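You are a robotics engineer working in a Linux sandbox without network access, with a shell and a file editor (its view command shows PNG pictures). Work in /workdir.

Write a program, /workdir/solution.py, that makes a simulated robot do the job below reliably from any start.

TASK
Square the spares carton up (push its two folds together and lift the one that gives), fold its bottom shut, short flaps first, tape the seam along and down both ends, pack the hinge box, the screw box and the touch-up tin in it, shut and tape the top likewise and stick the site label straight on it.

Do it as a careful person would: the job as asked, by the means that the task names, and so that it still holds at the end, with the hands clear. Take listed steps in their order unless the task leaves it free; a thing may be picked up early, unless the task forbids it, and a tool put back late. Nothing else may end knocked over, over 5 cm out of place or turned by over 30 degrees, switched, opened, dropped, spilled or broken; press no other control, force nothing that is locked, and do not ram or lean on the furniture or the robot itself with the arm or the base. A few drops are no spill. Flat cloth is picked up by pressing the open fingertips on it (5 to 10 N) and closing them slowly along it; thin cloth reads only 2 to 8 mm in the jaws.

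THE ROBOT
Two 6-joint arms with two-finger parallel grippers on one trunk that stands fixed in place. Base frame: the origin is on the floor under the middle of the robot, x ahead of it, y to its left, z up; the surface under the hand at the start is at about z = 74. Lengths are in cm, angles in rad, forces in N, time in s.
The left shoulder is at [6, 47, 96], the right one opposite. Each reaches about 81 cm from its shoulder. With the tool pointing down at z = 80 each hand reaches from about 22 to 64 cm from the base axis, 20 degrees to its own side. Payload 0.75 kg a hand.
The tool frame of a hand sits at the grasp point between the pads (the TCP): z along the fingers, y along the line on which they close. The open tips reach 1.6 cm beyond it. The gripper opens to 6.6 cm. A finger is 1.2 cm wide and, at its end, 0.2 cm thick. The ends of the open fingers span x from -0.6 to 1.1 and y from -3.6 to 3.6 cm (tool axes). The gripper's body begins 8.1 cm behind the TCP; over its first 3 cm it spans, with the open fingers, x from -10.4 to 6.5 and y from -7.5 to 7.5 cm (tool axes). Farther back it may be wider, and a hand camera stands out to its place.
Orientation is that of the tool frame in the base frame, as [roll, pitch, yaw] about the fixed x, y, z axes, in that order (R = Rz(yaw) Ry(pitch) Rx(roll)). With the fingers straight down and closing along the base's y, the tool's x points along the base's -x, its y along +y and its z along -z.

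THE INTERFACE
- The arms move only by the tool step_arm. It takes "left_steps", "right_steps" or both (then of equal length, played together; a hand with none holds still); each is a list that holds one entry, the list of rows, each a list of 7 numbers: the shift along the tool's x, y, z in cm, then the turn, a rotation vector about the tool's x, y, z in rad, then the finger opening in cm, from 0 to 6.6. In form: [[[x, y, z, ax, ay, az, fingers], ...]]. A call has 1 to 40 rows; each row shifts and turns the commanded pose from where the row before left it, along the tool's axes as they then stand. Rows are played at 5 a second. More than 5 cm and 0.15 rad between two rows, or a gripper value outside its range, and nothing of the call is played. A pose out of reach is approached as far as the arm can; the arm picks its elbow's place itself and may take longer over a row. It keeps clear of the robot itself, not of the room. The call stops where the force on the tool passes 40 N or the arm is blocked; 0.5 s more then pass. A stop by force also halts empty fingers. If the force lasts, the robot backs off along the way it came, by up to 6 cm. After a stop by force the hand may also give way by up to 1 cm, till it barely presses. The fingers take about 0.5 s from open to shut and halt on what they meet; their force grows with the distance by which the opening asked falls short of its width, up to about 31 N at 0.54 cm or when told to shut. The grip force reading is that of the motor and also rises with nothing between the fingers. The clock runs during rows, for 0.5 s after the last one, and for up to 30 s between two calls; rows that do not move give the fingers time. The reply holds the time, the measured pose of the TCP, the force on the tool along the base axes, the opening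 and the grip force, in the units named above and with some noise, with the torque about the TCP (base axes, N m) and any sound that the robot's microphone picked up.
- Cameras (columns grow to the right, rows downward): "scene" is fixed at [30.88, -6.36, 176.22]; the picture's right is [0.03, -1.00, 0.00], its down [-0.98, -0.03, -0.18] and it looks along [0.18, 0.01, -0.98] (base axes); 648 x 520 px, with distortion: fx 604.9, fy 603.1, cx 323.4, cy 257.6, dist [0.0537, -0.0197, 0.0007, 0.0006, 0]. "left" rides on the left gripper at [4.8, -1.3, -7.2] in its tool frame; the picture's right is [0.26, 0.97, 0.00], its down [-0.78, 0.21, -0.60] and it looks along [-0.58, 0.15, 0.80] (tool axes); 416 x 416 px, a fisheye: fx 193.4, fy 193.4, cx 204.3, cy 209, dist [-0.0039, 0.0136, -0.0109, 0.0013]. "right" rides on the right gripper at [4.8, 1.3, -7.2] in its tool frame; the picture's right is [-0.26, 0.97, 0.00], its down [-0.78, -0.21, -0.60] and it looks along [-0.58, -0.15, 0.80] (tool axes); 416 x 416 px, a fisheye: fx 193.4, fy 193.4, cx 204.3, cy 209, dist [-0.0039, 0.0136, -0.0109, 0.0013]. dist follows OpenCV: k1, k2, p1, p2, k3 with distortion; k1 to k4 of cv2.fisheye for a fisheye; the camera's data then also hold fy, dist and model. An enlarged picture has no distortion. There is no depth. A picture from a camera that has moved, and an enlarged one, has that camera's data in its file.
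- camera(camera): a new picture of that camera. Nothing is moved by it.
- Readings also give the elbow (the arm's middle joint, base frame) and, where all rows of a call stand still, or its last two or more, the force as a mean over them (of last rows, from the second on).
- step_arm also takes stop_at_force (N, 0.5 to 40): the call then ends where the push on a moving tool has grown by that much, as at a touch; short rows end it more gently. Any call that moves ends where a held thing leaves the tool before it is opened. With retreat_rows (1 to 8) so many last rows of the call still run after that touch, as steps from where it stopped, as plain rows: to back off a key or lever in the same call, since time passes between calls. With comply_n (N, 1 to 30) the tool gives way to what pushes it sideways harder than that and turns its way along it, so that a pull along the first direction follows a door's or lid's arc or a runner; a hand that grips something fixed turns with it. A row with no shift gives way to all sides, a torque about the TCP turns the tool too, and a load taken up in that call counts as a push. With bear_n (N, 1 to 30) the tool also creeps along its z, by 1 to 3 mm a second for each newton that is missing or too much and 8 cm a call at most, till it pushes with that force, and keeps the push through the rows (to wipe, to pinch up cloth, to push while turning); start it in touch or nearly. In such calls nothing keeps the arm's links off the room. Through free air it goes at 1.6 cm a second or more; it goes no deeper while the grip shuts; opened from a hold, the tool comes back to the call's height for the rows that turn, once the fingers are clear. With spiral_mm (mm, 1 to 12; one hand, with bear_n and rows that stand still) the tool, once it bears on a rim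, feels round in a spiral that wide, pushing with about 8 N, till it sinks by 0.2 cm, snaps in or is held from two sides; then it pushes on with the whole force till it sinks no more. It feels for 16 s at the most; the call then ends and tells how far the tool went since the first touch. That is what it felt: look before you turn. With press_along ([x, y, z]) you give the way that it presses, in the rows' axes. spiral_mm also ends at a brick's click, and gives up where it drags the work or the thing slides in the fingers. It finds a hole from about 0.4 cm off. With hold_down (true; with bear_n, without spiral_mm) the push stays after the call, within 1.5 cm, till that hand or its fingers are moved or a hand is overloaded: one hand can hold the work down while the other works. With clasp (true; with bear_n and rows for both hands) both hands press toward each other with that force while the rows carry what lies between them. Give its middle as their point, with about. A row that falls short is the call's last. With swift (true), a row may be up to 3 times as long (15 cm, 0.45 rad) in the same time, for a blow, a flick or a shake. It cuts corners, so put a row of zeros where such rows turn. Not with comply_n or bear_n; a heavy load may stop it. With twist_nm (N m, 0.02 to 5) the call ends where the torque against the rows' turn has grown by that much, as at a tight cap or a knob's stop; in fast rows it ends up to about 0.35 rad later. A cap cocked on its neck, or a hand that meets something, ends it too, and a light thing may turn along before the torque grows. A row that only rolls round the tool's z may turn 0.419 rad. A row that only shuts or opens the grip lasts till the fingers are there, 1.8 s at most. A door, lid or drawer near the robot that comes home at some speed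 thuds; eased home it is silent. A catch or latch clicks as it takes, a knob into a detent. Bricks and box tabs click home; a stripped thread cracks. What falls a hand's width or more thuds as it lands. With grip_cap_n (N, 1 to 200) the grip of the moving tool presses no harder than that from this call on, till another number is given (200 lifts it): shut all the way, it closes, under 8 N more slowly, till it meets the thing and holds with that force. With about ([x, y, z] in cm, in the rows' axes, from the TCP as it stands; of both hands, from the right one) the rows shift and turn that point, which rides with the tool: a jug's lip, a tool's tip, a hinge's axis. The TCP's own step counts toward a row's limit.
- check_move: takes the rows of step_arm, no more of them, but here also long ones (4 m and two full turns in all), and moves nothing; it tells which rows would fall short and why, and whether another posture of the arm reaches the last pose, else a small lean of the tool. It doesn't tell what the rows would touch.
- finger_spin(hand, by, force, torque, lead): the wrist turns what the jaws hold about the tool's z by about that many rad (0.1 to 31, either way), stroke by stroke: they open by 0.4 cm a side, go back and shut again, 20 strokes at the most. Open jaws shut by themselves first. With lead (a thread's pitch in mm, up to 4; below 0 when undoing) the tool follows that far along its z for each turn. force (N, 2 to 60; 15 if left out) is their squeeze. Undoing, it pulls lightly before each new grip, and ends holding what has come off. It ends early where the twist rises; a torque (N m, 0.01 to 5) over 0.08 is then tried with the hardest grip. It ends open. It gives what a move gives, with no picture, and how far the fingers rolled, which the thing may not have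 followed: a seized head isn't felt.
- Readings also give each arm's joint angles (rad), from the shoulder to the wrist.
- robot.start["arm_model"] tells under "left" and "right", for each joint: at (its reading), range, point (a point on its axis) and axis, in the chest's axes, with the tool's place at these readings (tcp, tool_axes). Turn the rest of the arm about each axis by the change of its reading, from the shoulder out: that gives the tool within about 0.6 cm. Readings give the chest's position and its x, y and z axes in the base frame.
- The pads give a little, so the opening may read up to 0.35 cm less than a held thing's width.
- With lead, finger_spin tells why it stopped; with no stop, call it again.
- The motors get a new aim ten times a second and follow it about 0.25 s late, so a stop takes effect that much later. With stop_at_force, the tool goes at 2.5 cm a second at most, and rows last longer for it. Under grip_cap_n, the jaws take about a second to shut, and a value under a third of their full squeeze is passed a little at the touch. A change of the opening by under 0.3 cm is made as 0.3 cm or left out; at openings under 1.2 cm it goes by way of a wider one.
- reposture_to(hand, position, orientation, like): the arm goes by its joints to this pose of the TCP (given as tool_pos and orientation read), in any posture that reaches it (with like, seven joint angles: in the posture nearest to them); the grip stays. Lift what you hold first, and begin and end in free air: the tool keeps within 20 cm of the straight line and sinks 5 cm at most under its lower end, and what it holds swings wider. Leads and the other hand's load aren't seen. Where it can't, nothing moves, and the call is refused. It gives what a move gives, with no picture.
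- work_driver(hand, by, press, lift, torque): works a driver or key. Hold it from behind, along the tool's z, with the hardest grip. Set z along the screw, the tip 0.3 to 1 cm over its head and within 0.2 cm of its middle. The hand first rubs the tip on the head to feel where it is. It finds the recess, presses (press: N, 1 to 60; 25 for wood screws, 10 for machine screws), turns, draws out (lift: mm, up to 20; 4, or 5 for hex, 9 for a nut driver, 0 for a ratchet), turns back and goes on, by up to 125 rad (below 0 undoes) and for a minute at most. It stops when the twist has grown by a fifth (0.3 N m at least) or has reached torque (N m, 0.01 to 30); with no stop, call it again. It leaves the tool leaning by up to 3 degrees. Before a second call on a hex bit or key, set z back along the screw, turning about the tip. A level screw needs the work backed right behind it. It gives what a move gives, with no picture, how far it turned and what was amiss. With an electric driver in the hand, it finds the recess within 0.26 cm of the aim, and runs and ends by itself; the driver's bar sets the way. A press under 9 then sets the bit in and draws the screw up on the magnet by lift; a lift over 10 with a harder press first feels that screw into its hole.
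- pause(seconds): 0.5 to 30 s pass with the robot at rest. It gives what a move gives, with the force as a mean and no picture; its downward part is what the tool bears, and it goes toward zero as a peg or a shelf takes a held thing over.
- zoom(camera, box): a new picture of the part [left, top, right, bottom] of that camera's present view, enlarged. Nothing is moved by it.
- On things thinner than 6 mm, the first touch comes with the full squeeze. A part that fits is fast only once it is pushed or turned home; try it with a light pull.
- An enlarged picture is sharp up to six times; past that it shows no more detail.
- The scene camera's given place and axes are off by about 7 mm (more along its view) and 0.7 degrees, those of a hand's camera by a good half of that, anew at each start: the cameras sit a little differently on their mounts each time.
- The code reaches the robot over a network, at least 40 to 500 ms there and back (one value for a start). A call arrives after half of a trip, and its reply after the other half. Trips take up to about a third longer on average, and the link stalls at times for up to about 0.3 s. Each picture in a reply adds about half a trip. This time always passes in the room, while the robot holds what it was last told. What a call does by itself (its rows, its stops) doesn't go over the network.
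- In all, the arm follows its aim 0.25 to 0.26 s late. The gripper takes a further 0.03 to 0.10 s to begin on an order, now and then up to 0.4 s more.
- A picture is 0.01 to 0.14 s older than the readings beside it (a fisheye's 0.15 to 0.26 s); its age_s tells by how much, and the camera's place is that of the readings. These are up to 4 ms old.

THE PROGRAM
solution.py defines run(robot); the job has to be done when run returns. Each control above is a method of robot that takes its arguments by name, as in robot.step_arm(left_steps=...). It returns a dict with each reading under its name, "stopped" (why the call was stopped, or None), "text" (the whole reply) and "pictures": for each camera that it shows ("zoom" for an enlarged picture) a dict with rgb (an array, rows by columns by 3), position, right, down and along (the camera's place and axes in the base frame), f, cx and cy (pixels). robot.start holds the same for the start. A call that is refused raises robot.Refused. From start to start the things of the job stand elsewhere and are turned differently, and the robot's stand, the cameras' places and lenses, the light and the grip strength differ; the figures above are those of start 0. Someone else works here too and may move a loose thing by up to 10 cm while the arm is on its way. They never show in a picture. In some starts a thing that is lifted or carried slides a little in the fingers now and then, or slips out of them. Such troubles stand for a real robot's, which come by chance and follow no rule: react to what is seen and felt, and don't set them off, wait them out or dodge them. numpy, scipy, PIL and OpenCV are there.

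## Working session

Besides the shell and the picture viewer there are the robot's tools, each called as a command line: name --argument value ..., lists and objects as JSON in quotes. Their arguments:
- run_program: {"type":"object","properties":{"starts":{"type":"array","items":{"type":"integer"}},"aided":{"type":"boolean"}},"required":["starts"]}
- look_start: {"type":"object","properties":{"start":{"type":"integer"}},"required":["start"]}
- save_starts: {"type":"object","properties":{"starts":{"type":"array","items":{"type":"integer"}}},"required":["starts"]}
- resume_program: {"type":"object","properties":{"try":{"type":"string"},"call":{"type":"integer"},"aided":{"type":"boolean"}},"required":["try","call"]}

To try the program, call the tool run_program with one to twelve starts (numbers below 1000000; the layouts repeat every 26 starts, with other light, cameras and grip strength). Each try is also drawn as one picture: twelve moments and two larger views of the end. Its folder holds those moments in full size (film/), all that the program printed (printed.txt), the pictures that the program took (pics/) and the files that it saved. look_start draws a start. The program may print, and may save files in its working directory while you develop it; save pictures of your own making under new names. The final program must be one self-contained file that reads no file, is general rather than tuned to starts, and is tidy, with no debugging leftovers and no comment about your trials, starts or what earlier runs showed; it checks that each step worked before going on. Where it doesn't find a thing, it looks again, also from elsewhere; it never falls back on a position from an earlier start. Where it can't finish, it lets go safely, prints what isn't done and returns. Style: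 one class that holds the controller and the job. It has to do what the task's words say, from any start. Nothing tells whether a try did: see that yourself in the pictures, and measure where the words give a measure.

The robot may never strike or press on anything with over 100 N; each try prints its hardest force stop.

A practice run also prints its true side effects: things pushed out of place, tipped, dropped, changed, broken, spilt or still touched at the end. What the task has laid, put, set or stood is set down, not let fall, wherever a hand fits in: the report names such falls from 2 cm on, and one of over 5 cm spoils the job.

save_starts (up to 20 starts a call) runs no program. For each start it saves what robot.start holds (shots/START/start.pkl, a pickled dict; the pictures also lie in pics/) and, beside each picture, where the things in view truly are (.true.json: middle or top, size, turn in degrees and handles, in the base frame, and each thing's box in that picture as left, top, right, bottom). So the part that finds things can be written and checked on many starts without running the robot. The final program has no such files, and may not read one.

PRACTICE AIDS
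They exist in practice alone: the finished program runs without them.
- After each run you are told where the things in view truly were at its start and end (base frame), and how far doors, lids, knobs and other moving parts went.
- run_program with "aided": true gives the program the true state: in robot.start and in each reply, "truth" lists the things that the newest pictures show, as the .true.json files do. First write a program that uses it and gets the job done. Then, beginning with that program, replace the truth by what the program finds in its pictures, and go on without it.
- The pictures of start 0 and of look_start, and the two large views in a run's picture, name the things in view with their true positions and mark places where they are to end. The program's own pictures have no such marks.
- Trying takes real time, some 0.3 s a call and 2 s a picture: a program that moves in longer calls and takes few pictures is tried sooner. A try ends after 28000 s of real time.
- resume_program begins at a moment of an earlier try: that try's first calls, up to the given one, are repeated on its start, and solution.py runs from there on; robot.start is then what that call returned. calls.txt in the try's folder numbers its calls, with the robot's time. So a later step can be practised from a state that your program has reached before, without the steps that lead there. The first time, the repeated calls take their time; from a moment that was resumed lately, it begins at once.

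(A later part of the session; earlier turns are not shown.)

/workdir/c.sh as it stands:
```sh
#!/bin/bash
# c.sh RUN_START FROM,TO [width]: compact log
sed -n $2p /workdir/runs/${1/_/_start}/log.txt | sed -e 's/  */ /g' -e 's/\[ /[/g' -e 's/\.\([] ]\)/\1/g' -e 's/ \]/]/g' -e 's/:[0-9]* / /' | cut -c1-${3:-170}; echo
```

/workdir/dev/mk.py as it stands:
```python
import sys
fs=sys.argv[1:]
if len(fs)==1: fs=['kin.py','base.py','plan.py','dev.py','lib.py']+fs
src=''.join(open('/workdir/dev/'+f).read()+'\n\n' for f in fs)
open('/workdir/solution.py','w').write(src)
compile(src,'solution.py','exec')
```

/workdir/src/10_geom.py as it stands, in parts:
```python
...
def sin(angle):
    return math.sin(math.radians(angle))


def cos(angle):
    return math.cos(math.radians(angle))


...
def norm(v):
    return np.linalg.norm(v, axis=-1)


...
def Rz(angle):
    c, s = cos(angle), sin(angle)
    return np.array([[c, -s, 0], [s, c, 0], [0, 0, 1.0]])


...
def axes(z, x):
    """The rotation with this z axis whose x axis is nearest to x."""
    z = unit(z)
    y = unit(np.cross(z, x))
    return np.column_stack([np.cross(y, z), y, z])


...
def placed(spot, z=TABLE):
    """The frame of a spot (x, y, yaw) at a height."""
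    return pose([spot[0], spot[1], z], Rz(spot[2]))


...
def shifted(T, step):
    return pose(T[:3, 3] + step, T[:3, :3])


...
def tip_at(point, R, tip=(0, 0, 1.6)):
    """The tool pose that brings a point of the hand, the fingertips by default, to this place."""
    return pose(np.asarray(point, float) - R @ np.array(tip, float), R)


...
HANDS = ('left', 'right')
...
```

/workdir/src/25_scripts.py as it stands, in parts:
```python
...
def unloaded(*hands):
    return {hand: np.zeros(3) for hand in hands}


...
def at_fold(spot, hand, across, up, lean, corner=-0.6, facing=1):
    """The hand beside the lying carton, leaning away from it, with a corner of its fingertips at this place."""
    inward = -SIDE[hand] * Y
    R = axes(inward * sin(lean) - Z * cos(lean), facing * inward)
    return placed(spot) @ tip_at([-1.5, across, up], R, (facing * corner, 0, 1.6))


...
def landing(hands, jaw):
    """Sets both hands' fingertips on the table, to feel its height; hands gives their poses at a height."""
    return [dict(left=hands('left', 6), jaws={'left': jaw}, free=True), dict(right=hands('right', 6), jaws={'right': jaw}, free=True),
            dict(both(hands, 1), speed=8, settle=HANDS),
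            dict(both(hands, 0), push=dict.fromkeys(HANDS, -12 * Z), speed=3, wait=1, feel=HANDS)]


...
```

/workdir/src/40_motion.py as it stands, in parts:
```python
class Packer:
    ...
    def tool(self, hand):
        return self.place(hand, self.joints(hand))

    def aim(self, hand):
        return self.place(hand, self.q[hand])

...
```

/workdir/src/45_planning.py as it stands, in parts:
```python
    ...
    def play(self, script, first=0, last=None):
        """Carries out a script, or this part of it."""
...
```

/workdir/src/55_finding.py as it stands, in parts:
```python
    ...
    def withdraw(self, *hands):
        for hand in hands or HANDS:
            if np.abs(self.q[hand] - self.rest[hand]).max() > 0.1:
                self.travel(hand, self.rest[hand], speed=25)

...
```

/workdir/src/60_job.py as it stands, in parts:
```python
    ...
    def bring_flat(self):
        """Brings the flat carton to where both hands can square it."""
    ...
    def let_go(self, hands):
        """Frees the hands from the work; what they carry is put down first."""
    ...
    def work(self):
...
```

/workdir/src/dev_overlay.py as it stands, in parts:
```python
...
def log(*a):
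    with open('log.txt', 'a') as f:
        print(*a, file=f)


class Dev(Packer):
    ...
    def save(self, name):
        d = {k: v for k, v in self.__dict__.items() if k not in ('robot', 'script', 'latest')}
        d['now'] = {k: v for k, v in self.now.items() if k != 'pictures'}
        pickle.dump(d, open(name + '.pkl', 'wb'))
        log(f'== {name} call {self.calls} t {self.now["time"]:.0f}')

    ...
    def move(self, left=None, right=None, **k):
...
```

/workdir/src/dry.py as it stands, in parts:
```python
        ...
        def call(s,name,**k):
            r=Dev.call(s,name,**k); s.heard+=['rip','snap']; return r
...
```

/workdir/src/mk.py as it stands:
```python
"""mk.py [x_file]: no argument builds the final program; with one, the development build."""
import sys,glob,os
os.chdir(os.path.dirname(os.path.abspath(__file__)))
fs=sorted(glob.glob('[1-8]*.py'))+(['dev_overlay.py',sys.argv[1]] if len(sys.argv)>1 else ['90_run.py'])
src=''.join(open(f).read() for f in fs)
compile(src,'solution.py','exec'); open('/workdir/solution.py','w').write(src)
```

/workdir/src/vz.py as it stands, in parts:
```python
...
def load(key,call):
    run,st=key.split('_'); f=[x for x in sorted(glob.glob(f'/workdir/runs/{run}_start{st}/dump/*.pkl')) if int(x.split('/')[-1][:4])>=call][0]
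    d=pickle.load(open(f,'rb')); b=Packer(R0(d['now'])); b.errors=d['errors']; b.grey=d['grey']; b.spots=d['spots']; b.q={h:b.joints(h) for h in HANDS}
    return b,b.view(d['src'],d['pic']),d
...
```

```bash
cd /workdir/src && cat x_lever.py; python3 - <<'E'
import pickle
d=pickle.load(open('/workdir/runs/095_start31/3.pkl','rb'))
for k in ('spares carton','inside','left wall','back wall','right wall'): print(k,d['things'].get(k))
print(list(d['things']))
E
cat 20_shapes.py
```

```text
def run(robot):
    b = Dev(robot, '/workdir/runs/061_start26/make_room.pkl')
    b.withdraw()
    b.stations['square'] = np.array([45, -9, -3.])
    spot = b.locate('flat'); b.play(shifting(spot, b.stations['square'])); b.note('flat', b.stations['square']); b.withdraw(); b.save('shifted')
    for height, F in ((1.0, 20), (1.0, 14), (1.0, 9), (0.8, 20), (1.15, 20), (0.65, 20)):
        spot = b.locate('flat')
        log('--- height', height, 'F', F)
        s = levering(spot, height, F)
        try:
            b.play(s[:-1])
        except RuntimeError as e:
            log(e)
        b.call('camera', camera='right'); b.call('camera', camera='left'); b.angles()
        b.move(right=shifted(b.aim('right'), -1.4 * Z), speed=3)
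        b.move(push={'left': -5 * Z, 'right': 0 * Z})
        b.move(left=at_fold(spot, 'left', 14.5, 3, 20), right=at_fold(spot, 'right', -31, 3, 28), push=unloaded(*HANDS))
        b.move(left=at_fold(spot, 'left', 14.5, 8, 20), right=at_fold(spot, 'right', -31, 8, 28))
        b.withdraw()
spares carton {'name': 'spares carton', 'centre': [37.1, -19.2, 74.2], 'size': [24.0, 10.1, 0.4], 'yaw': -88.0, 'tilt': 0, 'foot_top_z': [74.0, 74.3], 'call': 93}
inside {'name': 'spares carton inside', 'top': [32.7, -19.3, 82.8], 'size': [22.8, 15.8], 'yaw': -88.0, 'call': 94}
left wall {'name': 'spares carton left wall', 'centre': [37.0, -15.6, 74.9], 'moves': 'turns', 'axis': [-1.0, -0.03, 0.0], 'pivot': [37.3, -24.1, 75.0], 'now': 2.0, 'shut_open': [90.0, 0.0], 'call': 88}
back wall {'name': 'spares carton back wall', 'centre': [37.7, -36.1, 75.2], 'moves': 'turns', 'axis': [-1.0, -0.03, 0.0], 'pivot': [38.1, -48.1, 75.0], 'now': 178.0, 'shut_open': [90.0, 0.0], 'call': 94}
right wall None
['spares carton', 'hinge box', 'inside', 'screw box', 'touch-up tin', 'site label', 'left wall', 'left top flap', 'left bottom flap', 'front top flap', 'front bottom flap', 'back wall', 'label feeder', 'back top flap', 'back bottom flap', 'carton leaflet', 'red tape gun']
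# ---------------------------------------------------------------- the things

GOODS = {'hinge box': (11.5, 5.2, 3.6), 'screw box': (7.2, 4.8, 3.8), 'tin': (5.1, 5.1, 4.0)}
RIM = {'inverted': 92.8, 'upright': 84.4}  # height of the upper long flaps' creases
LABEL_HEIGHT = 81.5
HANDLE = np.array([-3.45, -1.75, 2.3])  # where the gun is held


def part(colour, middle, size, rounded=False):
    return colour, pose(middle), np.array(size) / 2, rounded


def moved(T, parts):
    return [(colour, T @ frame, half, rounded) for colour, frame, half, rounded in parts]


def wall(rim, i, corner=90):
    """A wall's frame at the rim: x along it, y inward, z up. In the rim's frame, x along the seam, the walls stand at +x, -x, +y, -y."""
    across = cos(corner) * X + sin(corner) * Y
    middle, along = [(12 * X, across), (-12 * X, -across), (8.5 * across, -X), (-8.5 * across, X)][i]
    inward = np.array([-along[1], along[0], 0])
    return rim @ pose(middle - 0.2 * inward, np.column_stack([along, inward, Z]))


def flap(rim, i, angle, corner=90):
    """The frame of a wall's upper flap, z from the crease to the tip; it is shut at 90."""
    return wall(rim, i, corner) @ pose(-0.4 * Z * (i < 2), Rx(-angle))


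def tube(corner, upper=(0, 0, 0, 0), lower=0):
    parts = []
    for i in range(4):
        length, crease = (17, 4.7) if i < 2 else (24, 5.1)
        middle = wall(pose(-5.1 * Z), i, corner)
        parts += moved(middle, [part('card', (0, 0, 0), (length, 0.4, 2 * crease))])
        for end, angle in ((1, upper[i]), (-1, lower)):
            splayed = i > 1 and angle == 0 and min(upper) > 89
            parts += moved(middle @ pose(end * crease * Z, Rx(-end * angle)),
                           [part('any' if splayed else 'card', (0, 0, 4.3 * end), (length - 0.6, 0.4, 8.6))])
    return parts


def hull(rim, top, bottom, corner=90):
    """Points all over the carton's walls between two heights from the rim."""
    sheet = np.array([(a, 0, z) for a in np.linspace(-1, 1, 6) for z in np.linspace(bottom, top, 6)])
    return np.vstack([app(wall(rim, i, corner), sheet * [8.7 if i < 2 else 12.2, 1, 1]) for i in range(4)])


def footprint(spot):
    """The part of the standing carton that has to be over the table."""
    return app(placed(spot), [(x, y, 0) for x in (-7.5, 7.5) for y in (-4.5, 4.5)])


def lying(spot):
    """The bottom's rim as the carton lies on a long wall; the spot is that wall's, yaw along the tube, then the corner angle."""
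    return placed(spot) @ pose([-5.1, -8.5 * cos(spot[3]), 0.4 + 8.5 * sin(spot[3])], np.column_stack([Y, -Z, -X]))


def slipped(slip):
    """The gun's frame after it has slid along and across its handle and swung between the pads."""
    return pose(HANDLE + [slip[0], 0, slip[1]], Ry(slip[2])) @ pose(-HANDLE)


def printed(colour, size, band):
    """A box with a coloured band (middle, size) on its white lid."""
    return [part('any', (0, 0, size[2] / 2), size), part('white', (0, 0, size[2]), (*size[:2], 0.02)),
            part(colour, (*band[0], size[2]), (*band[1], 0.04))]


SHAPES = {
    'flat': [part('face', (0, -17, 1.35), (10.1, 24, 0.02)), part('face', (0, -16.85, 1.35), (27.3, 23.7, 0.02))]
    + moved(pose([0, -5, 1.35], Rx(-2)), [part('face', (0, 8.5, 0), (9.4, 17, 0.02)), part('face', (0, 8.3, 0), (26.55, 16.6, 0.02))]),
    'hinge box': printed('blue', GOODS['hinge box'], ((0, 1.89), (11.45, 1.42))),
    'screw box': printed('red', GOODS['screw box'], ((2.59, 0), (2.03, 4.8))),
    'tin': [part('green', (0, 0, 4), (3.53, 3.53, 0.02), True)],
    'gun': [part('red', (3.65, 0.9, 5.5), (7.56, 7.56, 0.02), True), part('orange', (3.65, 0.9, 5.3), (11, 11, 0.02), True),
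            part('red', (-8.7, -1.75, 2.8), (12.9, 2.05, 3.2))],
    'leaflet': [part('paper', (1, 0, 0.3), (2, 42, 0.02)), part('any', (7, 0, 0.3), (10, 50, 0.02))],
    'label': [part('pale', (0, 0, 7.5), (11.5, 7.7, 0.02)), part('dark', (2.6, 0, 3.7), (11.8, 12, 7.4))],
    'hanging label': moved(pose((RIM['upright'] - TABLE + 7.8) * Z, Ry(35)), [part('plain', (5.7, 0, 0), (11.4, 7.6, 0.02))]),
    'stuck label': [part('plain', (5.7, 0, RIM['upright'] - TABLE), (11.4, 7.6, 0.02))],
}
BULK = {'gun': [((-8.5, -1.75, 0), (13.6, 2.4, 9.6)), ((11, -3.5, 0), (9, 6, 11.6)),
                *(((3.65, 0.9, 0), (*size, 11.6)) for size in ((11, 5), (8.6, 8.6), (5, 11)))],
        'leaflet': [((13 + 5 * i, 0, 0), (26, 42, 14 + 13.2 * i)) for i in range(4)],
        'label': [((2.6, 0, 0), (11.8, 12, 15)), ((0, 0, 0), (11.5, 7.7, 15))], 'tin': [((0, 0, 2), (4.8, 4.8, 4))]}


def shape(name, spot):
    """A thing's parts: colour, frame, half sizes and whether it is a disc."""
    if name == 'lying':
        return moved(lying(spot), tube(spot[3]))
    if name == 'slip':
        return moved(slipped(spot), SHAPES['gun'])
    if name in RIM:
        return moved(placed(spot, RIM[name]), tube(spot[3], spot[4:], 90 * (name == 'upright')))
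    return moved(placed(spot), SHAPES[name])


def bulk(name, spot):
    """The room that a thing takes up, as an obstacle."""
    frame = placed(spot)
    if name in BULK:
        return [box for middle, size in BULK[name] for box in block(frame @ pose(middle), size)]
    signs = np.array(list(itertools.product((-1, 1), repeat=3)))
    corners = np.vstack([app(inv(frame) @ p[1], signs * p[2]) for p in shape(name, spot)])
    low, high = corners.min(axis=0) * [1, 1, 0], corners.max(axis=0)
    return block(frame @ pose((low + high) / 2), high - low)


CARTON = ('flat', 'lying', 'inverted', 'upright')
SEARCH = {'flat': ((44, -13, 0), 22), 'label': ((57, 14, 0), 22), 'leaflet': ((68, -20, 0), 18), 'gun': ((49, -55, 0), 20),
          **dict.fromkeys(GOODS, ((44, 18, 0), 30))}  # the part of the bench in which each thing is first looked for
TURNS = {'flat': range(-48, 49, 4), 'label': range(-60, 61, 6), 'leaflet': range(-20, 21, 2), 'gun': range(-54, 61, 6),
         'hinge box': range(0, 360, 10), 'screw box': range(0, 360, 12), 'tin': [0]}
```

```bash
cd /workdir/src && cat > x_lever.py <<'E'


def run(robot):
    import traceback
    global FIRST, LAST, PEEK
    FIRST, LAST, PEEK = 0, 3, False
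    b = Dev(robot)
    try: b.work()
    except KeyboardInterrupt: pass
    b.bring_flat(); b.save('flat')

    def padded(spot, across, up, lean):
        return placed(spot) @ tip_at([-1.5, across, up], axes(Y * sin(lean) - Z * cos(lean), -X), (0, -3.3, 1.6))

    def truth(tag, z0):
        b.call('camera', camera='right'); T = b.things
        w, c = T['back wall'], T['spares carton']
        if c['call'] != b.calls or w['call'] != b.calls: b.call('camera', camera='left'); w, c = T['back wall'], T['spares carton']
        return f" | {tag} h{b.tool('right')[2, 3] - z0:.2f} F{b.now['right_force'][1]:.0f} a{180 - w['now']:.1f} hinge{w['pivot'][2] - 74:.1f} foot{c['foot_top_z'][0] - 74:.1f}{'' if c['call'] >= b.calls - 1 else '?'}"

    trials = [('corner', 0.95, 17, 20), ('pad', 0.95, 17, 20), ('pad', 0.95, 12, 20), ('corner', 0.95, 12, 20), ('pad', 0.75, 14, 20), ('pad', 1.15, 14, 20),
              ('pad', 1.3, 14, 20), ('corner', 0.75, 17, 20), ('corner', 1.15, 17, 20), ('pad', 0.95, 14, 25), ('pad', 0.95, 14, 15), ('pad', 0.95, 14, 31), ('pad', 0.95, 8, 22)]
    for style, height, force, llean in trials:
        try:
            b.bring_flat(); spot = b.spots['flat']; across = Rz(spot[2])[:, 1]
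            right = (lambda a, up: at_fold(spot, 'right', a, up, 28, 0.6)) if style == 'corner' else (lambda a, up: padded(spot, a, up, 18))
            s = landing(lambda hand, up: at_fold(spot, hand, 13.6, up, llean) if hand == 'left' else right(-31, up), 4)
            if style == 'pad': s[1]['jaws'] = {'right': 6.6}
            b.play(s); z0 = b.tool('right')[2, 3] - (0.56 if style == 'corner' else 0.06); sh = (b.tool('right') - b.aim('right'))[2, 3] * Z
            R = lambda a, up: shifted(right(a, up), sh + (0.06 if style == 'pad' else 0) * -Z)
            b.play([dict(right=R(-29.8, height + 0.9), push={'left': -16 * Z, 'right': 0 * Z}, speed=4),
                    dict(right=R(-29.6, height + 0.2), speed=3, settle=['right']),
                    dict(right=[R(-29.5, height), R(-28.4, height)], speed=2, steady=True),
                    dict(push={'left': -16 * Z - 0.4 * force * across, 'right': force * across}, wait=1)])
            out = f'TRIAL {style} {height} {force} L{llean} sh{sh[2]:+.2f} Lslid{norm((b.tool("left") - b.aim("left"))[:2, 3]):.1f}' + truth('sq', z0)
            for up in (1.0, 1.5, 2.1):
                b.move(right=R(-28.4, height + up), speed=1, steady=True)
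                out += truth('', z0)
                if abs(b.now['right_force'][1]) < 4: break
            log(out)
            b.move(right=R(-28.4, height), speed=3)
            b.move(push={'left': -5 * Z, 'right': 0 * Z})
            b.move(left=at_fold(spot, 'left', 14.5, 3, 20), right=right(-31, 3), push=unloaded(*HANDS))
            b.move(left=at_fold(spot, 'left', 14.5, 8, 20), right=right(-31, 8))
        except RuntimeError as e:
            log('TRIAL', style, height, force, 'TROUBLE', e)
            try: b.let_go(HANDS)
            except RuntimeError as e: log(e); break
    b.withdraw()
E
python3 mk.py x_lever.py; grep -n "feel" -A3 45_planning.py
```

```text
89:            for hand in step.get('feel', ()):
90-                shifts[hand] = (self.tool(hand) - self.aim(hand))[2, 3] * Z
91-                if shifts[hand][2] > 0.4:
92-                    raise RuntimeError(f'the {hand} hand did not come down to the table')
```

```bash
cd /workdir/src && sed -i "s/if hand == 'left' else right(-31, up), 4)/if hand == 'left' else right(-31, up + 0.56 * (style == 'corner')), 4)/" x_lever.py && python3 mk.py x_lever.py
```

```text
(no output)
```

run_program --starts '[31,42,38,35]' --aided true

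```text
start 31: the program ran to its end; ended at 843 s after 513 calls; force stops 0; side effects: none; picture: runs/096_start31/film.png
truly, at the start (base frame, cm): spares carton middle [37.1, -19.2, 74.2], turned -88.0 degrees; hinge box middle [44.0, 6.7, 75.8], turned -87.0 degrees; spares carton inside top [32.7, -19.3, 82.8], turned -88.0 degrees; screw box middle [33.9, 4.1, 75.9], turned -132.0 degrees; touch-up tin middle [36.5, 21.0, 76.0], turned 161.0 degrees; site label middle [52.0, 13.2, 81.5], turned -87.0 degrees; spares carton left wall middle [37.0, -15.6, 74.9], turned to 2.0 degrees (shut 90.0, open 0.0); spares carton left top flap middle [46.0, -15.3, 74.9], turned to 0.0 degrees (shut 90.0, open 0.0); spares carton left bottom flap middle [28.0, -15.9, 74.9], turned to 0.0 degrees (shut 90.0, open 0.0); spares carton front top flap middle [46.5, -18.8, 74.2], turned to 0.0 degrees (shut 90.0, open 0.0); spares carton front bottom flap middle [27.7, -19.5, 74.2], turned to 0.0 degrees (shut 90.0, open 0.0); spares carton back wall middle [37.7, -36.1, 75.2], turned to 178.0 degrees (shut 90.0, open 0.0); label feeder middle [54.6, 13.3, 77.7], turned -87.0 degrees; spares carton back top flap middle [47.1, -35.8, 75.2], turned to 0.0 degrees (shut 90.0, open 0.0); spares carton back bottom flap middle [28.3, -36.4, 75.2], turned to 0.0 degrees (shut 90.0, open 0.0); carton leaflet middle [72.6, -13.4, 87.3], turned -91.0 degrees
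truly, at the end (base frame, cm): spares carton middle [44.8, -10.3, 74.2], turned -84.0 degrees; hinge box middle [56.8, 31.2, 75.8], turned 90.0 degrees; spares carton inside top [40.4, -10.7, 82.8], turned -84.0 degrees; screw box middle [33.3, 31.4, 75.9], turned -89.0 degrees; touch-up tin middle [47.3, 27.1, 76.0], turned 160.0 degrees; site label middle [52.0, 13.2, 81.5], turned -87.0 degrees; spares carton back bottom flap middle [37.1, -28.1, 75.2], turned to 0.1 degrees (shut 90.0, open 0.0); spares carton back wall middle [46.5, -27.2, 75.2], turned to 178.0 degrees (shut 90.0, open 0.0); red tape gun middle [52.2, -57.2, 76.9], turned 18.0 degrees
truly, parts that move: spares carton left wall turns from 90 (shut) to 0 (open) degrees: 2 at the start, 2 to 7.5 on the way, 2 at the end; spares carton left top flap turns from 90 (shut) to 0 (open) degrees: 0 at the start, 0 to 0.2 on the way, 0.1 at the end; spares carton left bottom flap turns from 90 (shut) to 0 (open) degrees: 0 at the start, 0 to 0 on the way, 0 at the end; spares carton front top flap turns from 90 (shut) to 0 (open) degrees: 0 at the start, 0 to 0.1 on the way, 0.1 at the end; spares carton front bottom flap turns from 90 (shut) to 0 (open) degrees: 0 at the start, 0 to 0 on the way, 0 at the end; spares carton back wall turns from 90 (shut) to 0 (open) degrees: 178 at the start, 172.5 to 178 on the way, 178 at the end; spares carton back top flap turns from 90 (shut) to 0 (open) degrees: 0 at the start, 0 to 0.1 on the way, 0.1 at the end; spares carton back bottom flap turns from 90 (shut) to 0 (open) degrees: 0 at the start, 0 to 0.1 on the way, 0.1 at the end

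start 42: the program ran to its end; ended at 610 s after 435 calls; force stops 0; side effects: none; picture: runs/096_start42/film.png
truly, at the start (base frame, cm): spares carton middle [33.0, -15.0, 74.2], turned -53.0 degrees; hinge box middle [41.6, 27.8, 75.8], turned 26.0 degrees; spares carton inside top [29.5, -17.7, 82.8], turned -53.0 degrees; screw box middle [29.2, 3.8, 75.9], turned 88.0 degrees; touch-up tin middle [32.7, 12.1, 76.0], turned -63.0 degrees; site label middle [56.3, 9.8, 81.5], turned -58.0 degrees; spares carton left wall middle [30.9, -12.2, 74.9], turned to 2.0 degrees (shut 90.0, open 0.0); spares carton back wall middle [43.3, -28.6, 75.2], turned to 178.0 degrees (shut 90.0, open 0.0); spares carton front bottom flap middle [25.6, -20.7, 74.2], turned to 0.0 degrees (shut 90.0, open 0.0); spares carton left bottom flap middle [23.8, -17.6, 74.9], turned to 0.0 degrees (shut 90.0, open 0.0); spares carton back bottom flap middle [35.8, -34.2, 75.2], turned to 0.0 degrees (shut 90.0, open 0.0); spares carton front top flap middle [40.5, -9.4, 74.2], turned to 0.0 degrees (shut 90.0, open 0.0); spares carton left top flap middle [38.1, -6.8, 74.9], turned to 0.0 degrees (shut 90.0, open 0.0); spares carton back top flap middle [50.8, -22.9, 75.2], turned to 0.0 degrees (shut 90.0, open 0.0); label feeder middle [58.5, 11.2, 77.7], turned -58.0 degrees; red tape gun middle [40.3, -57.1, 76.9], turned 16.0 degrees
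truly, at the end (base frame, cm): spares carton middle [44.8, -8.9, 74.2], turned -96.0 degrees; hinge box middle [41.6, 27.8, 75.8], turned 26.0 degrees; spares carton inside top [40.4, -8.4, 82.8], turned -96.0 degrees; screw box middle [28.3, 29.2, 75.9], turned 0.0 degrees; touch-up tin middle [38.2, 38.4, 76.0], turned -63.0 degrees; site label middle [56.3, 9.8, 81.5], turned -58.0 degrees; red tape gun middle [40.4, -57.1, 76.9], turned 16.0 degrees; spares carton back bottom flap middle [33.7, -24.8, 75.2], turned to 0.1 degrees (shut 90.0, open 0.0); spares carton back wall middle [43.0, -25.8, 75.2], turned to 178.0 degrees (shut 90.0, open 0.0); spares carton back top flap middle [52.3, -26.8, 75.2], turned to 0.1 degrees (shut 90.0, open 0.0)
truly, parts that move: spares carton left wall turns from 90 (shut) to 0 (open) degrees: 2 at the start, 2 to 7 on the way, 2 at the end; spares carton back wall turns from 90 (shut) to 0 (open) degrees: 178 at the start, 173 to 178 on the way, 178 at the end; spares carton front bottom flap turns from 90 (shut) to 0 (open) degrees: 0 at the start, 0 to 0.1 on the way, 0 at the end; spares carton left bottom flap turns from 90 (shut) to 0 (open) degrees: 0 at the start, 0 to 0.2 on the way, 0.2 at the end; spares carton back bottom flap turns from 90 (shut) to 0 (open) degrees: 0 at the start, 0 to 0.1 on the way, 0.1 at the end; spares carton front top flap turns from 90 (shut) to 0 (open) degrees: 0 at the start, 0 to 0.2 on the way, 0.2 at the end; spares carton left top flap turns from 90 (shut) to 0 (open) degrees: 0 at the start, 0 to 0.1 on the way, 0 at the end; spares carton back top flap turns from 90 (shut) to 0 (open) degrees: 0 at the start, 0 to 0.1 on the way, 0.1 at the end

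start 38: the program crashed; ended at 211 s after 80 calls; force stops 0; side effects: none; picture: runs/096_start38/film.png
truly, at the start (base frame, cm): spares carton middle [54.9, -19.5, 74.2], turned -91.0 degrees; hinge box middle [45.2, 0.5, 75.8], turned -90.0 degrees; spares carton inside top [50.4, -19.5, 82.8], turned -91.0 degrees; screw box middle [47.3, 12.0, 75.9], turned -82.0 degrees; touch-up tin middle [57.3, 18.2, 76.0], turned -37.0 degrees; site label middle [63.1, 5.3, 81.5], turned -111.0 degrees; spares carton left bottom flap middle [45.9, -15.9, 74.9], turned to 0.0 degrees (shut 90.0, open 0.0); spares carton front bottom flap middle [45.5, -19.4, 74.2], turned to 0.0 degrees (shut 90.0, open 0.0); spares carton left wall middle [54.9, -16.0, 74.9], turned to 2.0 degrees (shut 90.0, open 0.0); spares carton back bottom flap middle [45.2, -36.4, 75.2], turned to 0.0 degrees (shut 90.0, open 0.0); label feeder middle [65.6, 4.4, 77.7], turned -111.0 degrees; spares carton back wall middle [54.6, -36.5, 75.2], turned to 178.0 degrees (shut 90.0, open 0.0); spares carton left top flap middle [63.9, -16.2, 74.9], turned to 0.0 degrees (shut 90.0, open 0.0); spares carton front top flap middle [64.3, -19.7, 74.2], turned to 0.0 degrees (shut 90.0, open 0.0)
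truly, at the end (base frame, cm): spares carton middle [54.9, -19.5, 74.2], turned -91.0 degrees; hinge box middle [44.9, 31.4, 75.8], turned 2.0 degrees; spares carton inside top [50.4, -19.5, 82.8], turned -91.0 degrees; screw box middle [47.7, 11.7, 75.9], turned -83.0 degrees; touch-up tin middle [57.3, 18.2, 76.0], turned -37.0 degrees; site label middle [63.1, 5.3, 81.5], turned -111.0 degrees; spares carton back bottom flap middle [45.2, -36.4, 75.2], turned to 0.0 degrees (shut 90.0, open 0.0); spares carton back wall middle [54.6, -36.5, 75.2], turned to 178.0 degrees (shut 90.0, open 0.0)
truly, parts that move: spares carton left bottom flap turns from 90 (shut) to 0 (open) degrees: 0 at the start, 0 to 0 on the way, 0 at the end; spares carton front bottom flap turns from 90 (shut) to 0 (open) degrees: 0 at the start, 0 to 0 on the way, 0 at the end; spares carton left wall turns from 90 (shut) to 0 (open) degrees: 2 at the start, 2 to 2 on the way, 2 at the end; spares carton back bottom flap turns from 90 (shut) to 0 (open) degrees: 0 at the start, 0 to 0 on the way, 0 at the end; spares carton back wall turns from 90 (shut) to 0 (open) degrees: 178 at the start, 178 to 178 on the way, 178 at the end; spares carton left top flap turns from 90 (shut) to 0 (open) degrees: 0 at the start, 0 to 0 on the way, 0 at the end; spares carton front top flap turns from 90 (shut) to 0 (open) degrees: 0 at the start, 0 to 0 on the way, 0 at the end; spares carton back top flap turns from 90 (shut) to 0 (open) degrees: 0 at the start, 0 to 0 on the way, 0 at the end
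Traceback (most recent call last):
  File "solution.py", line 2277, in run
    try: b.work()
         ~~~~~~^^
  File "solution.py", line 2037, in work
    self.attempt(step, self.identify)
    ~~~~~~~~~~~~^^^^^^^^^^^^^^^^^^^^^
  File "solution.py", line 2143, in attempt
    try: super().attempt(step, check, hands, tries)
         ~~~~~~~~~~~~~~~^^^^^^^^^^^^^^^^^^^^^^^^^^^
  File "solution.py", line 2019, in attempt
    return step()
  File "solution.py", line 1693, in make_room
    crowding = list(filter(in_the_way, GOODS))
  File "solution.py", line 1690, in in_the_way
    return gap(self.zone, self.obstacles[name]) < 1.5 or self.best_hold(name, True, ('plate', 'label', 'packing'))[1] < 0.3
                          ~~~~~~~~~~~~~~^^^^^^
KeyError: 'screw box'

start 35: the program ran to its end; ended at 635 s after 389 calls; force stops 2, the hardest at 40 N; side effects: none; picture: runs/096_start35/film.png
truly, at the start (base frame, cm): spares carton middle [43.4, -3.6, 74.2], turned -106.0 degrees; hinge box middle [36.6, 25.3, 75.8], turned -12.0 degrees; spares carton inside top [39.2, -2.4, 82.8], turned -106.0 degrees; screw box middle [42.5, 33.8, 75.9], turned 91.0 degrees; touch-up tin middle [32.5, 34.3, 76.0], turned -15.0 degrees; site label middle [50.5, 23.0, 81.5], turned -90.0 degrees; spares carton left bottom flap middle [35.8, 2.3, 74.9], turned to 0.0 degrees (shut 90.0, open 0.0); spares carton front bottom flap middle [34.4, -1.0, 74.2], turned to 0.0 degrees (shut 90.0, open 0.0); spares carton back bottom flap middle [29.8, -17.3, 75.2], turned to 0.0 degrees (shut 90.0, open 0.0); spares carton left wall middle [44.4, -0.2, 74.9], turned to 2.0 degrees (shut 90.0, open 0.0); label feeder middle [53.1, 23.0, 77.7], turned -90.0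 degrees; spares carton back wall middle [38.8, -19.9, 75.2], turned to 178.0 degrees (shut 90.0, open 0.0); spares carton left top flap middle [53.1, -2.7, 74.9], turned to 0.0 degrees (shut 90.0, open 0.0); spares carton front top flap middle [52.5, -6.1, 74.2], turned to 0.0 degrees (shut 90.0, open 0.0); spares carton back top flap middle [47.8, -22.5, 75.2], turned to 0.0 degrees (shut 90.0, open 0.0)
truly, at the end (base frame, cm): spares carton middle [43.8, 2.5, 74.2], turned -77.0 degrees; hinge box middle [56.4, 36.8, 75.8], turned 0.0 degrees; spares carton inside top [39.4, 1.4, 82.9], turned -77.0 degrees; screw box middle [42.5, 33.8, 75.9], turned 91.0 degrees; touch-up tin middle [32.5, 34.3, 76.0], turned -15.0 degrees; site label middle [50.5, 22.9, 81.5], turned -89.0 degrees; red tape gun middle [40.7, -43.3, 76.9], turned 5.0 degrees; label feeder middle [53.1, 22.9, 77.7], turned -89.0 degrees; spares carton back bottom flap middle [38.5, -16.2, 75.2], turned to 0.0 degrees (shut 90.0, open 0.0)
truly, parts that move: spares carton left bottom flap turns from 90 (shut) to 0 (open) degrees: 0 at the start, 0 to 0 on the way, 0 at the end; spares carton front bottom flap turns from 90 (shut) to 0 (open) degrees: 0 at the start, 0 to 0.3 on the way, 0.3 at the end; spares carton back bottom flap turns from 90 (shut) to 0 (open) degrees: 0 at the start, 0 to 0 on the way, 0 at the end; spares carton left wall turns from 90 (shut) to 0 (open) degrees: 2 at the start, 2 to 4.7 on the way, 2 at the end; spares carton back wall turns from 90 (shut) to 0 (open) degrees: 178 at the start, 175.3 to 178 on the way, 178 at the end; spares carton left top flap turns from 90 (shut) to 0 (open) degrees: 0 at the start, 0 to 0 on the way, 0 at the end; spares carton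 front top flap turns from 90 (shut) to 0 (open) degrees: 0 at the start, 0 to 0.2 on the way, -0 at the end; spares carton back top flap turns from 90 (shut) to 0 (open) degrees: 0 at the start, 0 to 0 on the way, 0 at the end
```

```bash
cd /workdir && for s in 31 42 35; do echo == $s; grep TRIAL runs/096_start$s/log.txt | cut -c7-210; done; tail -22 runs/096_start38/log.txt | cut -c1-200
```

```text
== 31
corner 0.95 17 L20 sh-0.24 Lslid0.2 | sq h0.68 F-19 a2.0 hinge1.0 foot0.0 |  h1.02 F-18 a2.2 hinge1.0 foot0.0 |  h1.54 F-19 a3.9 hinge1.5 foot0.0 |  h2.12 F-18 a5.9 hinge2.1 foot0.0
pad 0.95 17 L20 sh-0.04 Lslid0.1 | sq h0.72 F-18 a2.0 hinge0.9 foot0.0 |  h0.90 F-19 a2.6 hinge1.1 foot0.0 |  h1.50 F-19 a4.6 hinge1.7 foot0.0 |  h2.18 F-18 a6.9 hinge2.4 foot0.0
pad 0.95 12 L20 sh-0.03 Lslid0.2 | sq h0.81 F-12 a2.0 hinge1.0 foot0.0 |  h1.00 F-11 a2.0 hinge1.2 foot0.0 |  h1.56 F-11 a2.0 hinge1.7 foot0.0 |  h2.14 F-11 a2.0 hinge2.3 foot0.0
corner 0.95 12 L20 sh-0.21 Lslid0.1 | sq h0.84 F-13 a2.0 hinge1.0 foot0.0 |  h1.22 F-13 a2.9 hinge1.2 foot0.0 |  h1.68 F-14 a4.4 hinge1.7 foot0.0 |  h2.27 F-13 a6.4 hinge2.3 foot0.0
pad 0.75 14 L20 sh-0.05 Lslid0.1 | sq h0.65 F-15 a2.0 hinge1.0 foot0.0 |  h0.78 F-15 a2.0 hinge1.1 foot0.0 |  h1.37 F-15 a2.0 hinge1.7 foot0.0 |  h2.05 F-15 a2.0 hinge2.4 foot0.0
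pad 1.15 14 L20 sh-0.06 Lslid0.2 | sq h1.00 F-14 a2.0 hinge0.9 foot0.0 |  h1.19 F-14 a2.6 hinge1.1 foot0.0 |  h1.63 F-14 a4.2 hinge1.6 foot0.0 |  h2.21 F-13 a6.0 hinge2.1 foot0.0
pad 1.3 14 L20 sh-0.03 Lslid0.1 | sq h1.10 F-14 a2.0 hinge0.9 foot0.0 |  h1.51 F-14 a3.3 hinge1.4 foot0.0 |  h2.07 F-13 a5.4 hinge2.0 foot0.0 |  h2.75 F-13 a7.5 hinge2.6 foot0.0
corner 0.75 17 L20 sh-0.23 Lslid0.1 | sq h0.61 F-19 a2.0 hinge1.1 foot0.0 |  h0.78 F-20 a2.0 hinge1.3 foot0.0 |  h1.27 F-20 a2.0 hinge1.8 foot0.0 |  h1.72 F-19 a2.0 hinge2.3 foot0.0
corner 1.15 17 L20 sh-0.22 Lslid0.2 | sq h0.91 F-20 a2.0 hinge0.9 foot0.0 |  h1.14 F-20 a2.5 hinge1.1 foot0.0 |  h1.82 F-18 a4.8 hinge1.8 foot0.0 |  h2.30 F-18 a6.5 hinge2.3 foot0.0
pad 0.95 14 L25 sh-0.05 Lslid0.8 | sq h0.86 F-12 a2.0 hinge0.9 foot0.0 |  h0.91 F-13 a2.1 hinge0.9 foot0.0 |  h1.38 F-13 a3.7 hinge1.4 foot0.0 |  h2.05 F-12 a5.9 hinge2.0 foot0.0
pad 0.95 14 L15 sh-0.05 Lslid0.8 | sq h0.87 F-12 a2.0 hinge1.0 foot0.0 |  h0.93 F-12 a2.2 hinge1.0 foot0.0 |  h1.38 F-12 a3.8 hinge1.5 foot0.0 |  h1.86 F-13 a5.4 hinge2.0 foot0.0
pad 0.95 14 L31 sh-0.04 Lslid0.3 | sq h0.73 F-13 a2.0 hinge1.0 foot0.0 |  h0.72 F-14 a2.0 hinge1.0 foot0.0 |  h1.33 F-15 a2.0 hinge1.6 foot0.0 |  h1.86 F-13 a2.0 hinge2.1 foot0.0
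pad 0.95 8 L22 sh-0.04 Lslid0.3 | sq h0.73 F-8 a2.0 hinge0.9 foot0.0 |  h0.78 F-8 a2.0 hinge0.9 foot0.0 |  h1.27 F-8 a2.0 hinge1.5 foot0.0 |  h2.02 F-7 a2.0 hinge2.2 foot0.0
== 42
corner 0.95 17 L20 sh+0.11 Lslid0.5 | sq h0.95 F-15 a2.0 hinge0.4 foot0.0 |  h1.50 F0 a2.0 hinge0.4 foot0.0
pad 0.95 17 L20 sh+0.11 Lslid0.2 | sq h0.74 F-19 a2.0 hinge0.9 foot0.0 |  h0.95 F-18 a2.7 hinge1.2 foot0.0 |  h1.49 F-18 a4.5 hinge1.7 foot0.0 |  h2.07 F-18 a6.5 hinge2.3 foot0.0
pad 0.95 12 L20 sh+0.14 Lslid0.2 | sq h0.98 F-15 a2.0 hinge0.9 foot0.0 |  h1.01 F-15 a2.1 hinge1.0 foot0.0 |  h1.56 F-14 a3.9 hinge1.5 foot0.0 |  h2.15 F-13 a5.9 hinge2.1 foot0.0
corner 0.95 12 L20 sh+0.10 Lslid0.2 | sq h0.79 F-18 a2.0 hinge1.0 foot0.0 |  h1.06 F-16 a3.0 hinge1.3 foot0.0 |  h1.65 F-16 a5.0 hinge1.8 foot0.0 |  h2.25 F-16 a7.0 hinge2.4 foot0.0
pad 0.75 14 L20 sh+0.14 Lslid0.1 | sq h0.65 F-18 a2.0 hinge0.9 foot0.0 |  h0.73 F-18 a2.3 hinge1.0 foot0.0 |  h1.16 F-17 a3.7 hinge1.5 foot0.0 |  h1.83 F-17 a6.0 hinge2.1 foot0.0
pad 1.15 14 L20 sh+0.14 Lslid0.1 | sq h1.38 F-1 a2.0 hinge0.9 foot0.0 |  h1.66 F0 a2.0 hinge1.0 foot0.0
pad 1.3 14 L20 sh+0.14 Lslid0.1 | sq h1.40 F-0 a2.0 hinge0.9 foot0.0 |  h1.82 F1 a2.0 hinge1.0 foot0.0
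corner 0.75 17 L20 sh+0.09 Lslid0.4 | sq h0.72 F-19 a2.0 hinge0.9 foot0.0 |  h1.12 F-19 a3.2 hinge1.3 foot0.0 |  h1.59 F-19 a4.8 hinge1.8 foot0.0 |  h2.21 F-19 a6.9 hinge2.4 foot0.0
corner 1.15 17 L20 sh+0.08 Lslid0.4 | sq h1.25 F-0 a2.0 hinge0.4 foot0.0 |  h1.48 F0 a2.0 hinge0.4 foot0.0
pad 0.95 14 L25 sh+0.11 Lslid0.1 | sq h0.91 F-16 a2.0 hinge0.9 foot0.0 |  h0.96 F-15 a2.1 hinge1.0 foot0.0 |  h1.50 F-16 a3.9 hinge1.5 foot0.0 |  h2.07 F-16 a5.9 hinge2.1 foot0.0
pad 0.95 14 L15 sh+0.14 Lslid1.1 | sq h0.92 F-13 a2.0 hinge1.0 foot0.0 |  h1.18 F-11 a3.0 hinge1.2 foot0.0 |  h1.51 F-12 a4.1 hinge1.6 foot0.0 |  h2.17 F-12 a6.3 hinge2.2 foot0.0
pad 0.95 14 L31 sh+0.13 Lslid0.3 | sq h0.96 F-16 a2.0 hinge0.9 foot0.0 |  h1.14 F-13 a2.0 hinge1.1 foot0.0 |  h1.67 F-12 a2.0 hinge1.6 foot0.0 |  h2.17 F-14 a2.0 hinge2.1 foot0.0
pad 0.95 8 L22 sh+0.14 Lslid0.4 | sq h0.76 F-8 a2.0 hinge0.9 foot0.0 |  h0.76 F-8 a2.0 hinge0.9 foot0.0 |  h1.31 F-6 a2.0 hinge1.4 foot0.0 |  h1.86 F-9 a2.0 hinge2.0 foot0.0
== 35
corner 0.95 17 L20 sh+0.15 Lslid0.4 | sq h0.74 F-18 a2.0 hinge1.0 foot0.0 |  h0.73 F-18 a2.0 hinge1.0 foot0.0 |  h0.86 F-16 a2.4 hinge1.1 foot0.0 |  h1.56 F-17 a4.7 hinge1.8 foot0.0
pad 0.95 17 L20 sh+0.15 Lslid0.3 | sq h0.94 F-16 a2.0 hinge0.9 foot0.0 |  h0.93 F-15 a2.0 hinge0.9 foot0.0 |  h1.05 F-14 a2.5 hinge1.1 foot0.0 |  h1.63 F-14 a4.4 hinge1.7 foot0.0
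pad 0.95 12 L20 sh+0.17 Lslid0.1 | sq h0.93 F-14 a2.0 hinge0.9 foot0.0 |  h0.88 F-13 a2.0 hinge0.9 foot0.0 |  h0.92 F-11 a2.3 hinge1.0 foot0.0 |  h1.57 F-12 a4.3 hinge1.6 foot0.0
corner 0.95 12 L20 sh-0.00 Lslid0.7 | sq h0.65 F-13 a2.0 hinge0.7 foot0.0 |  h0.70 F-12 a2.0 hinge0.7 foot0.0 |  h0.93 F-11 a2.0 hinge1.0 foot0.0 |  h1.45 F-10 a3.8 hinge1.5 foot0.0
pad 0.75 14 L20 sh+0.15 Lslid0.5 | sq h0.63 F-16 a2.0 hinge0.9 foot0.0 |  h0.64 F-13 a2.0 hinge0.9 foot0.0 |  h0.69 F-12 a2.0 hinge1.0 foot0.0 |  h1.32 F-13 a2.0 hinge1.6 foot0.0
pad 1.15 14 TROUBLE a move ended early: stopped in row 4 (left hand): the force on the tool passed its limit at 40 N (the readings are from after the stop); the commanded pose is now the measured one
pad 1.3 14 TROUBLE the left hand did not come down to the table
corner 0.75 17 L20 sh+0.03 Lslid0.4 | sq h0.64 F-20 a2.0 hinge1.0 foot0.0 |  h0.63 F-18 a2.0 hinge1.0 foot0.0 |  h0.78 F-18 a2.0 hinge1.0 foot0.0 |  h1.39 F-17 a4.1 hinge1.6 foot0.0
corner 1.15 17 L20 sh+0.07 Lslid0.2 | sq h0.95 F-17 a2.0 hinge1.0 foot0.0 |  h0.96 F-18 a2.0 hinge1.0 foot0.0 |  h1.23 F-16 a2.0 hinge1.0 foot0.0 |  h1.81 F-16 a3.9 hinge1.5 foot0.0
corner 1.15 17 TROUBLE a move ended early: stopped in row 4 (right hand): the force on the tool passed its limit at 40 N (the readings are from after the stop); the commanded pose is now the measured one
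pad 0.95 14 L25 sh+0.15 Lslid0.7 | sq h0.76 F-15 a2.0 hinge0.9 foot0.0 |  h0.77 F-14 a2.0 hinge0.9 foot0.0 |  h0.79 F-12 a2.1 hinge0.9 foot0.0 |  h1.38 F-12 a4.1 hinge1.5 foot0.0
pad 0.95 14 L15 sh+0.14 Lslid0.7 | sq h0.92 F-14 a2.0 hinge1.0 foot0.0 |  h0.94 F-14 a2.1 hinge1.0 foot0.0 |  h0.96 F-11 a2.2 hinge1.0 foot0.0 |  h1.59 F-12 a4.3 hinge1.6 foot0.0
pad 0.95 14 L31 sh+0.13 Lslid0.3 | sq h0.84 F-17 a2.0 hinge0.8 foot0.0 |  h0.84 F-13 a2.0 hinge0.8 foot0.0 |  h0.96 F-13 a2.4 hinge1.0 foot0.0 |  h1.51 F-12 a4.3 hinge1.5 foot0.0
pad 0.95 8 L22 sh+0.14 Lslid0.4 | sq h0.94 F-11 a2.0 hinge1.0 foot0.0 |  h0.95 F-10 a2.0 hinge1.0 foot0.0 |  h0.93 F-8 a2.0 hinge1.0 foot0.0 |  h1.27 F-9 a3.1 hinge1.4 foot0.0
[60] put:1741 L p[44.8 31.  78.2] e[-0.1  0.3 -0.1] F[ 1. -0.  0.] w5.11
[61] put:1741 L p[44.7 31.  76.4] e[-0.1  0.3 -0.1] F[-2.  1.  3.] w5.12
[62] put:1748 L p[44.8 30.9 76.4] e[-0.   0.2 -0.1] F[ 2. -1.  2.] w6.31
[63] put:1748 L p[44.9 30.8 84.6] e[0.1 0.1 0.3] F[ 1.  0. -3.] w6.31
  find hinge box  share [0.61 0.61] [44.8 30.9  0.5] true [44.9 31.4  2. ]
[65] pick:1726 L p[46.8 11.5 85.1] e[-0.3 -0.1 -0.3] F[-8.  7.  0.] w6.59
[66] pick:1726 L p[47.1 11.7 80.9] e[-0.  0.  0.] F[ 1. -1.  2.] w6.59
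  find screw box  share [0.56 0.56] [47.1 11.6  7.2] true [47.3 12.   8. ]
[68] pick:1727 L p[47.  11.7 80.6] e[-0.1  0.1 -0.3] F[-5.  4.  1.] w6.59
[69] pick:1727 L p[47.2 11.6 76.7] e[ 0.1 -0.   0.3] F[ 1. -0.  2.] w6.59
[70] pick:1727 L p[47.  11.7 76.3] e[-0.   0.1 -0.1] F[-1.  1.  1.] w4.7
  NOTE 71 stopped in row 5 (left hand): the held thing left the tool; the commanded pose is now the measured one
[71] pick:1732 L p[47.4 11.4 85.6] e[0. 0. 0.] F[-1.  0. -0.] w1.16
TROUBLE a move ended early: stopped in row 5 (left hand): the held thing left the tool; the commanded pose is now the measured one [('make_room', 1697), ('pick', 1732)]
       T bbf=0 fbf=0 lbf=0 ftf=0 ltf=0 bw=178 lw=2 | spares [54.9, -19.5, 74.2] y-91.0 t0 | inside [50.4, -19.5, 82.8] y-91.0 tNone
[73] let_go:1995 L p[47.6 11.2 86.4] e[ 0.1 -0.2  0.8] F[ 1. -1. -3.] w0.0 R p[ 30.5 -41.9 110.7] e[ 0.   0.1 -0. ] F[3. 0. 2.] w6.59
[74] let_go:1999 L p[47.5 11.1 86.6] e[ 0.1 -0.3  1. ] F[ 7. -6. -1.] w3.0 R p[ 30.5 -41.9 110.7] e[ 0.   0.1 -0.1] F[4. 1. 3.] w6.59
[75] let_go:2002 L p[47.3 11.4 92.2] e[-0.1 -0.1  0.7] F[ 2. -0. -4.] w3.0
[76] let_go:2009 L p[ 31.   42.4 111.1] e[-0.2  0.2 -0.3] F[ 3. -0.  2.] w3.0
[77] let_go:2002 R p[ 30.  -42.  116.6] e[-0.   0.1 -0.1] F[-3. -1. -3.] w6.59
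[78] let_go:2009 R p[ 31.2 -41.9 111.2] e[-0.   0.   0.1] F[4. 1. 3.] w6.59
  identify flat [('flat', np.float64(1.0))] [ 54.5 -19.9  -1.5] true [ 54.9 -19.5  -1. ]
```

```bash
cd /workdir && n=$(grep -n "TRIAL pad 0.75" runs/096_start35/log.txt | cut -d: -f1); ./c.sh 096_35 $n,$((n+32)) 170; n=$(grep -n "TRIAL corner 1.15 17 TROUBLE" runs/096_start35/log.txt | cut -d: -f1); ./c.sh 096_35 $((n-6)),$n 170
```

```text
TRIAL pad 0.75 14 L20 sh+0.15 Lslid0.5 | sq h0.63 F-16 a2.0 hinge0.9 foot0.0 | h0.64 F-13 a2.0 hinge0.9 foot0.0 | h0.69 F-12 a2.0 hinge1.0 foot0.0 | h1.32 F-13 a2.0 hinge
[186] R p[48.9 -23.1 77.3] e[-0.3 -0 -0] F[-2 -16 6] w6.61
[187] L p[40.5 15.7 75.7] e[0.3 0.5 -0] F[-5 7 15] w4.0 R p[49 -23.1 77.1] e[-0.2 -0 -0.2] F[-2 -2 3] w6.61
[188] L p[40.1 15.9 79.1] e[0.1 -0.1 0.4] F[4 -4 -3] w4.0 R p[49.7 -25.9 79.7] e[-0.1 -0.2 0.2] F[7 3 -4] w6.61
[189] L p[40.2 16 84.1] e[0.2 -0 0.4] F[-1 0 -3] w4.0 R p[49.7 -25.8 84.8] e[-0.1 -0.2 0.2] F[1 0 -3] w6.61
 find flat share [0.9] [44.6 3 12.3] true [44.6 2.7 12]
 tight bring_flat c7label=-0.6
[193] bring_flat L p[40 16.2 81.7] e[-0.2 -0.1 0.1] F[2 -1 3] w4.99
[194] bring_flat R p[49.6 -27.6 81.4] e[-0.2 -0.3 -0.3] F[2 0 2] w4.99
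 find flat share [0.93] [44.6 3 12.3] true [44.6 2.7 12]
[198] bring_flat L p[40.1 16.2 76.6] e[-0.1 -0.1 -0] F[1 0 2] w4.99 R p[49.5 -27.3 76.6] e[-0.2 0.1 -0] F[-2 -1 2] w4.99
[199] bring_flat L p[40.1 16.5 75.7] e[-0.1 0.2 0.1] F[-5 4 25] w4.9 R p[49.6 -27.2 75.7] e[-0.1 0.1 0.1] F[-1 -2 18] w4.93
[200] bring_flat L p[40 16.6 76.8] e[-0.2 0.3 0] F[0 -0 -4] w4.99 R p[49.8 -27.2 77.3] e[0 0.2 0.5] F[7 2 -4] w4.99
[201] bring_flat L p[40.7 16 76.4] e[0.2 0.9 0.5] F[-21 18 20] w4.81 R p[49.6 -26.3 76.1] e[0.1 -0.1 0.2] F[-6 -4 3] w5.02
[202] bring_flat L p[40.8 15.8 76.5] e[0.4 0.7 0.6] F[-22 21 19] w4.81 R p[49.7 -26.3 76.1] e[0.2 -0.1 0.2] F[-2 -6 3] w5.05
 NOTE 203 stopped in row 4 (left hand) the force on the tool passed its limit at 40 N (the readings are from after the stop); the commanded pose is now the measured one
[203] bring_flat L p[41 15.3 76.6] e[0 0 0] F[-1 -1 4] w4.96 R p[50.2 -26.3 76.1] e[0 0 0] F[4 2 -1] w4.99
TRIAL pad 1.15 14 TROUBLE a move ended early stopped in row 4 (left hand): the force on the tool passed its limit at 40 N (the readings are from after the stop); the comm
[204] let_go L p[40.9 15.3 76.6] e[-0.1 0 -0] F[-4 2 6] w4.96 R p[50 -26.3 76.1] e[-0.1 0 -0.1] F[-1 -0 1] w4.99
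[205] let_go L p[40.5 15.1 76.6] e[-0.5 -0.2 0] F[-5 1 4] w5.92 R p[50 -26.3 76.1] e[-0.1 0 -0.1] F[-3 -1 1] w6.0
[206] let_go L p[41 15.8 82.9] e[0.1 0.2 0.4] F[-1 1 -4] w6.0
[207] let_go L p[31.6 42.9 111] e[0.4 0.9 -0.1] F[0 -0 -3] w6.0
[208] let_go R p[50 -26.4 82.4] e[-0.1 0.1 0.3] F[0 1 -4] w6.0
[209] let_go R p[30.3 -41.8 111.2] e[-0.6 0 -0.1] F[5 2 2] w6.0
 find flat share [0.95] [44.8 2.9 12.6] true [44.7 2.6 12]
 tight bring_flat c7label=-0.5
[212] bring_flat L p[40.1 15.9 81.5] e[-0.2 -0.2 -0.2] F[2 -0 2] w4.9
[213] bring_flat R p[50.1 -27.3 81.6] e[0.1 0.2 -0] F[-6 -2 1] w4.99
 find flat share [0.93] [44.8 2.9 12.6] true [44.7 2.6 12]
[217] bring_flat L p[40.4 16.1 76.6] e[0.1 -0.1 -0.1] F[1 -1 2] w4.9 R p[49.7 -27.4 76.6] e[-0.3 0.1 -0] F[-0 0 2] w4.99
[218] bring_flat L p[40.5 16.1 76.3] e[0.2 -0.1 0.6] F[-3 2 23] w4.84 R p[49.8 -27.6 75.7] e[-0.2 -0.1 0.1] F[-6 -2 19] w4.93
TRIAL pad 1.3 14 TROUBLE the left hand did not come down to the table
[219] let_go L p[40.5 16 76.3] e[0.2 -0.1 0.6] F[-5 4 15] w4.84 R p[49.8 -27.6 75.7] e[-0.2 -0.1 0.1] F[-7 -4 16] w4.87

[273] R p[49.7 -28 76.2] e[0 -0.5 -1.2] F[3 -18 -3] w4.06
[275] R p[49.6 -27.9 76.4] e[-0.1 -0.4 -1.4] F[4 -16 -4] w4.06
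[277] R p[49.6 -27.8 77] e[-0.1 -0.3 -1.4] F[6 -16 -5] w4.06
TRIAL corner 1.15 17 L20 sh+0.07 Lslid0.2 | sq h0.95 F-17 a2.0 hinge1.0 foot0.0 | h0.96 F-18 a2.0 hinge1.0 foot0.0 | h1.23 F-16 a2.0 hinge1.0 foot0.0 | h1.81 F-16 a3.9 hi
 NOTE 279 stopped in row 4 (right hand) the force on the tool passed its limit at 40 N (the readings are from after the stop); the commanded pose is now the measured one
[279] R p[49.7 -27.1 76.8] e[0 0 0] F[-2 -0 1] w4.03
TRIAL corner 1.15 17 TROUBLE a move ended early stopped in row 4 (right hand): the force on the tool passed its limit at 40 N (the readings are from after the stop); the 
```

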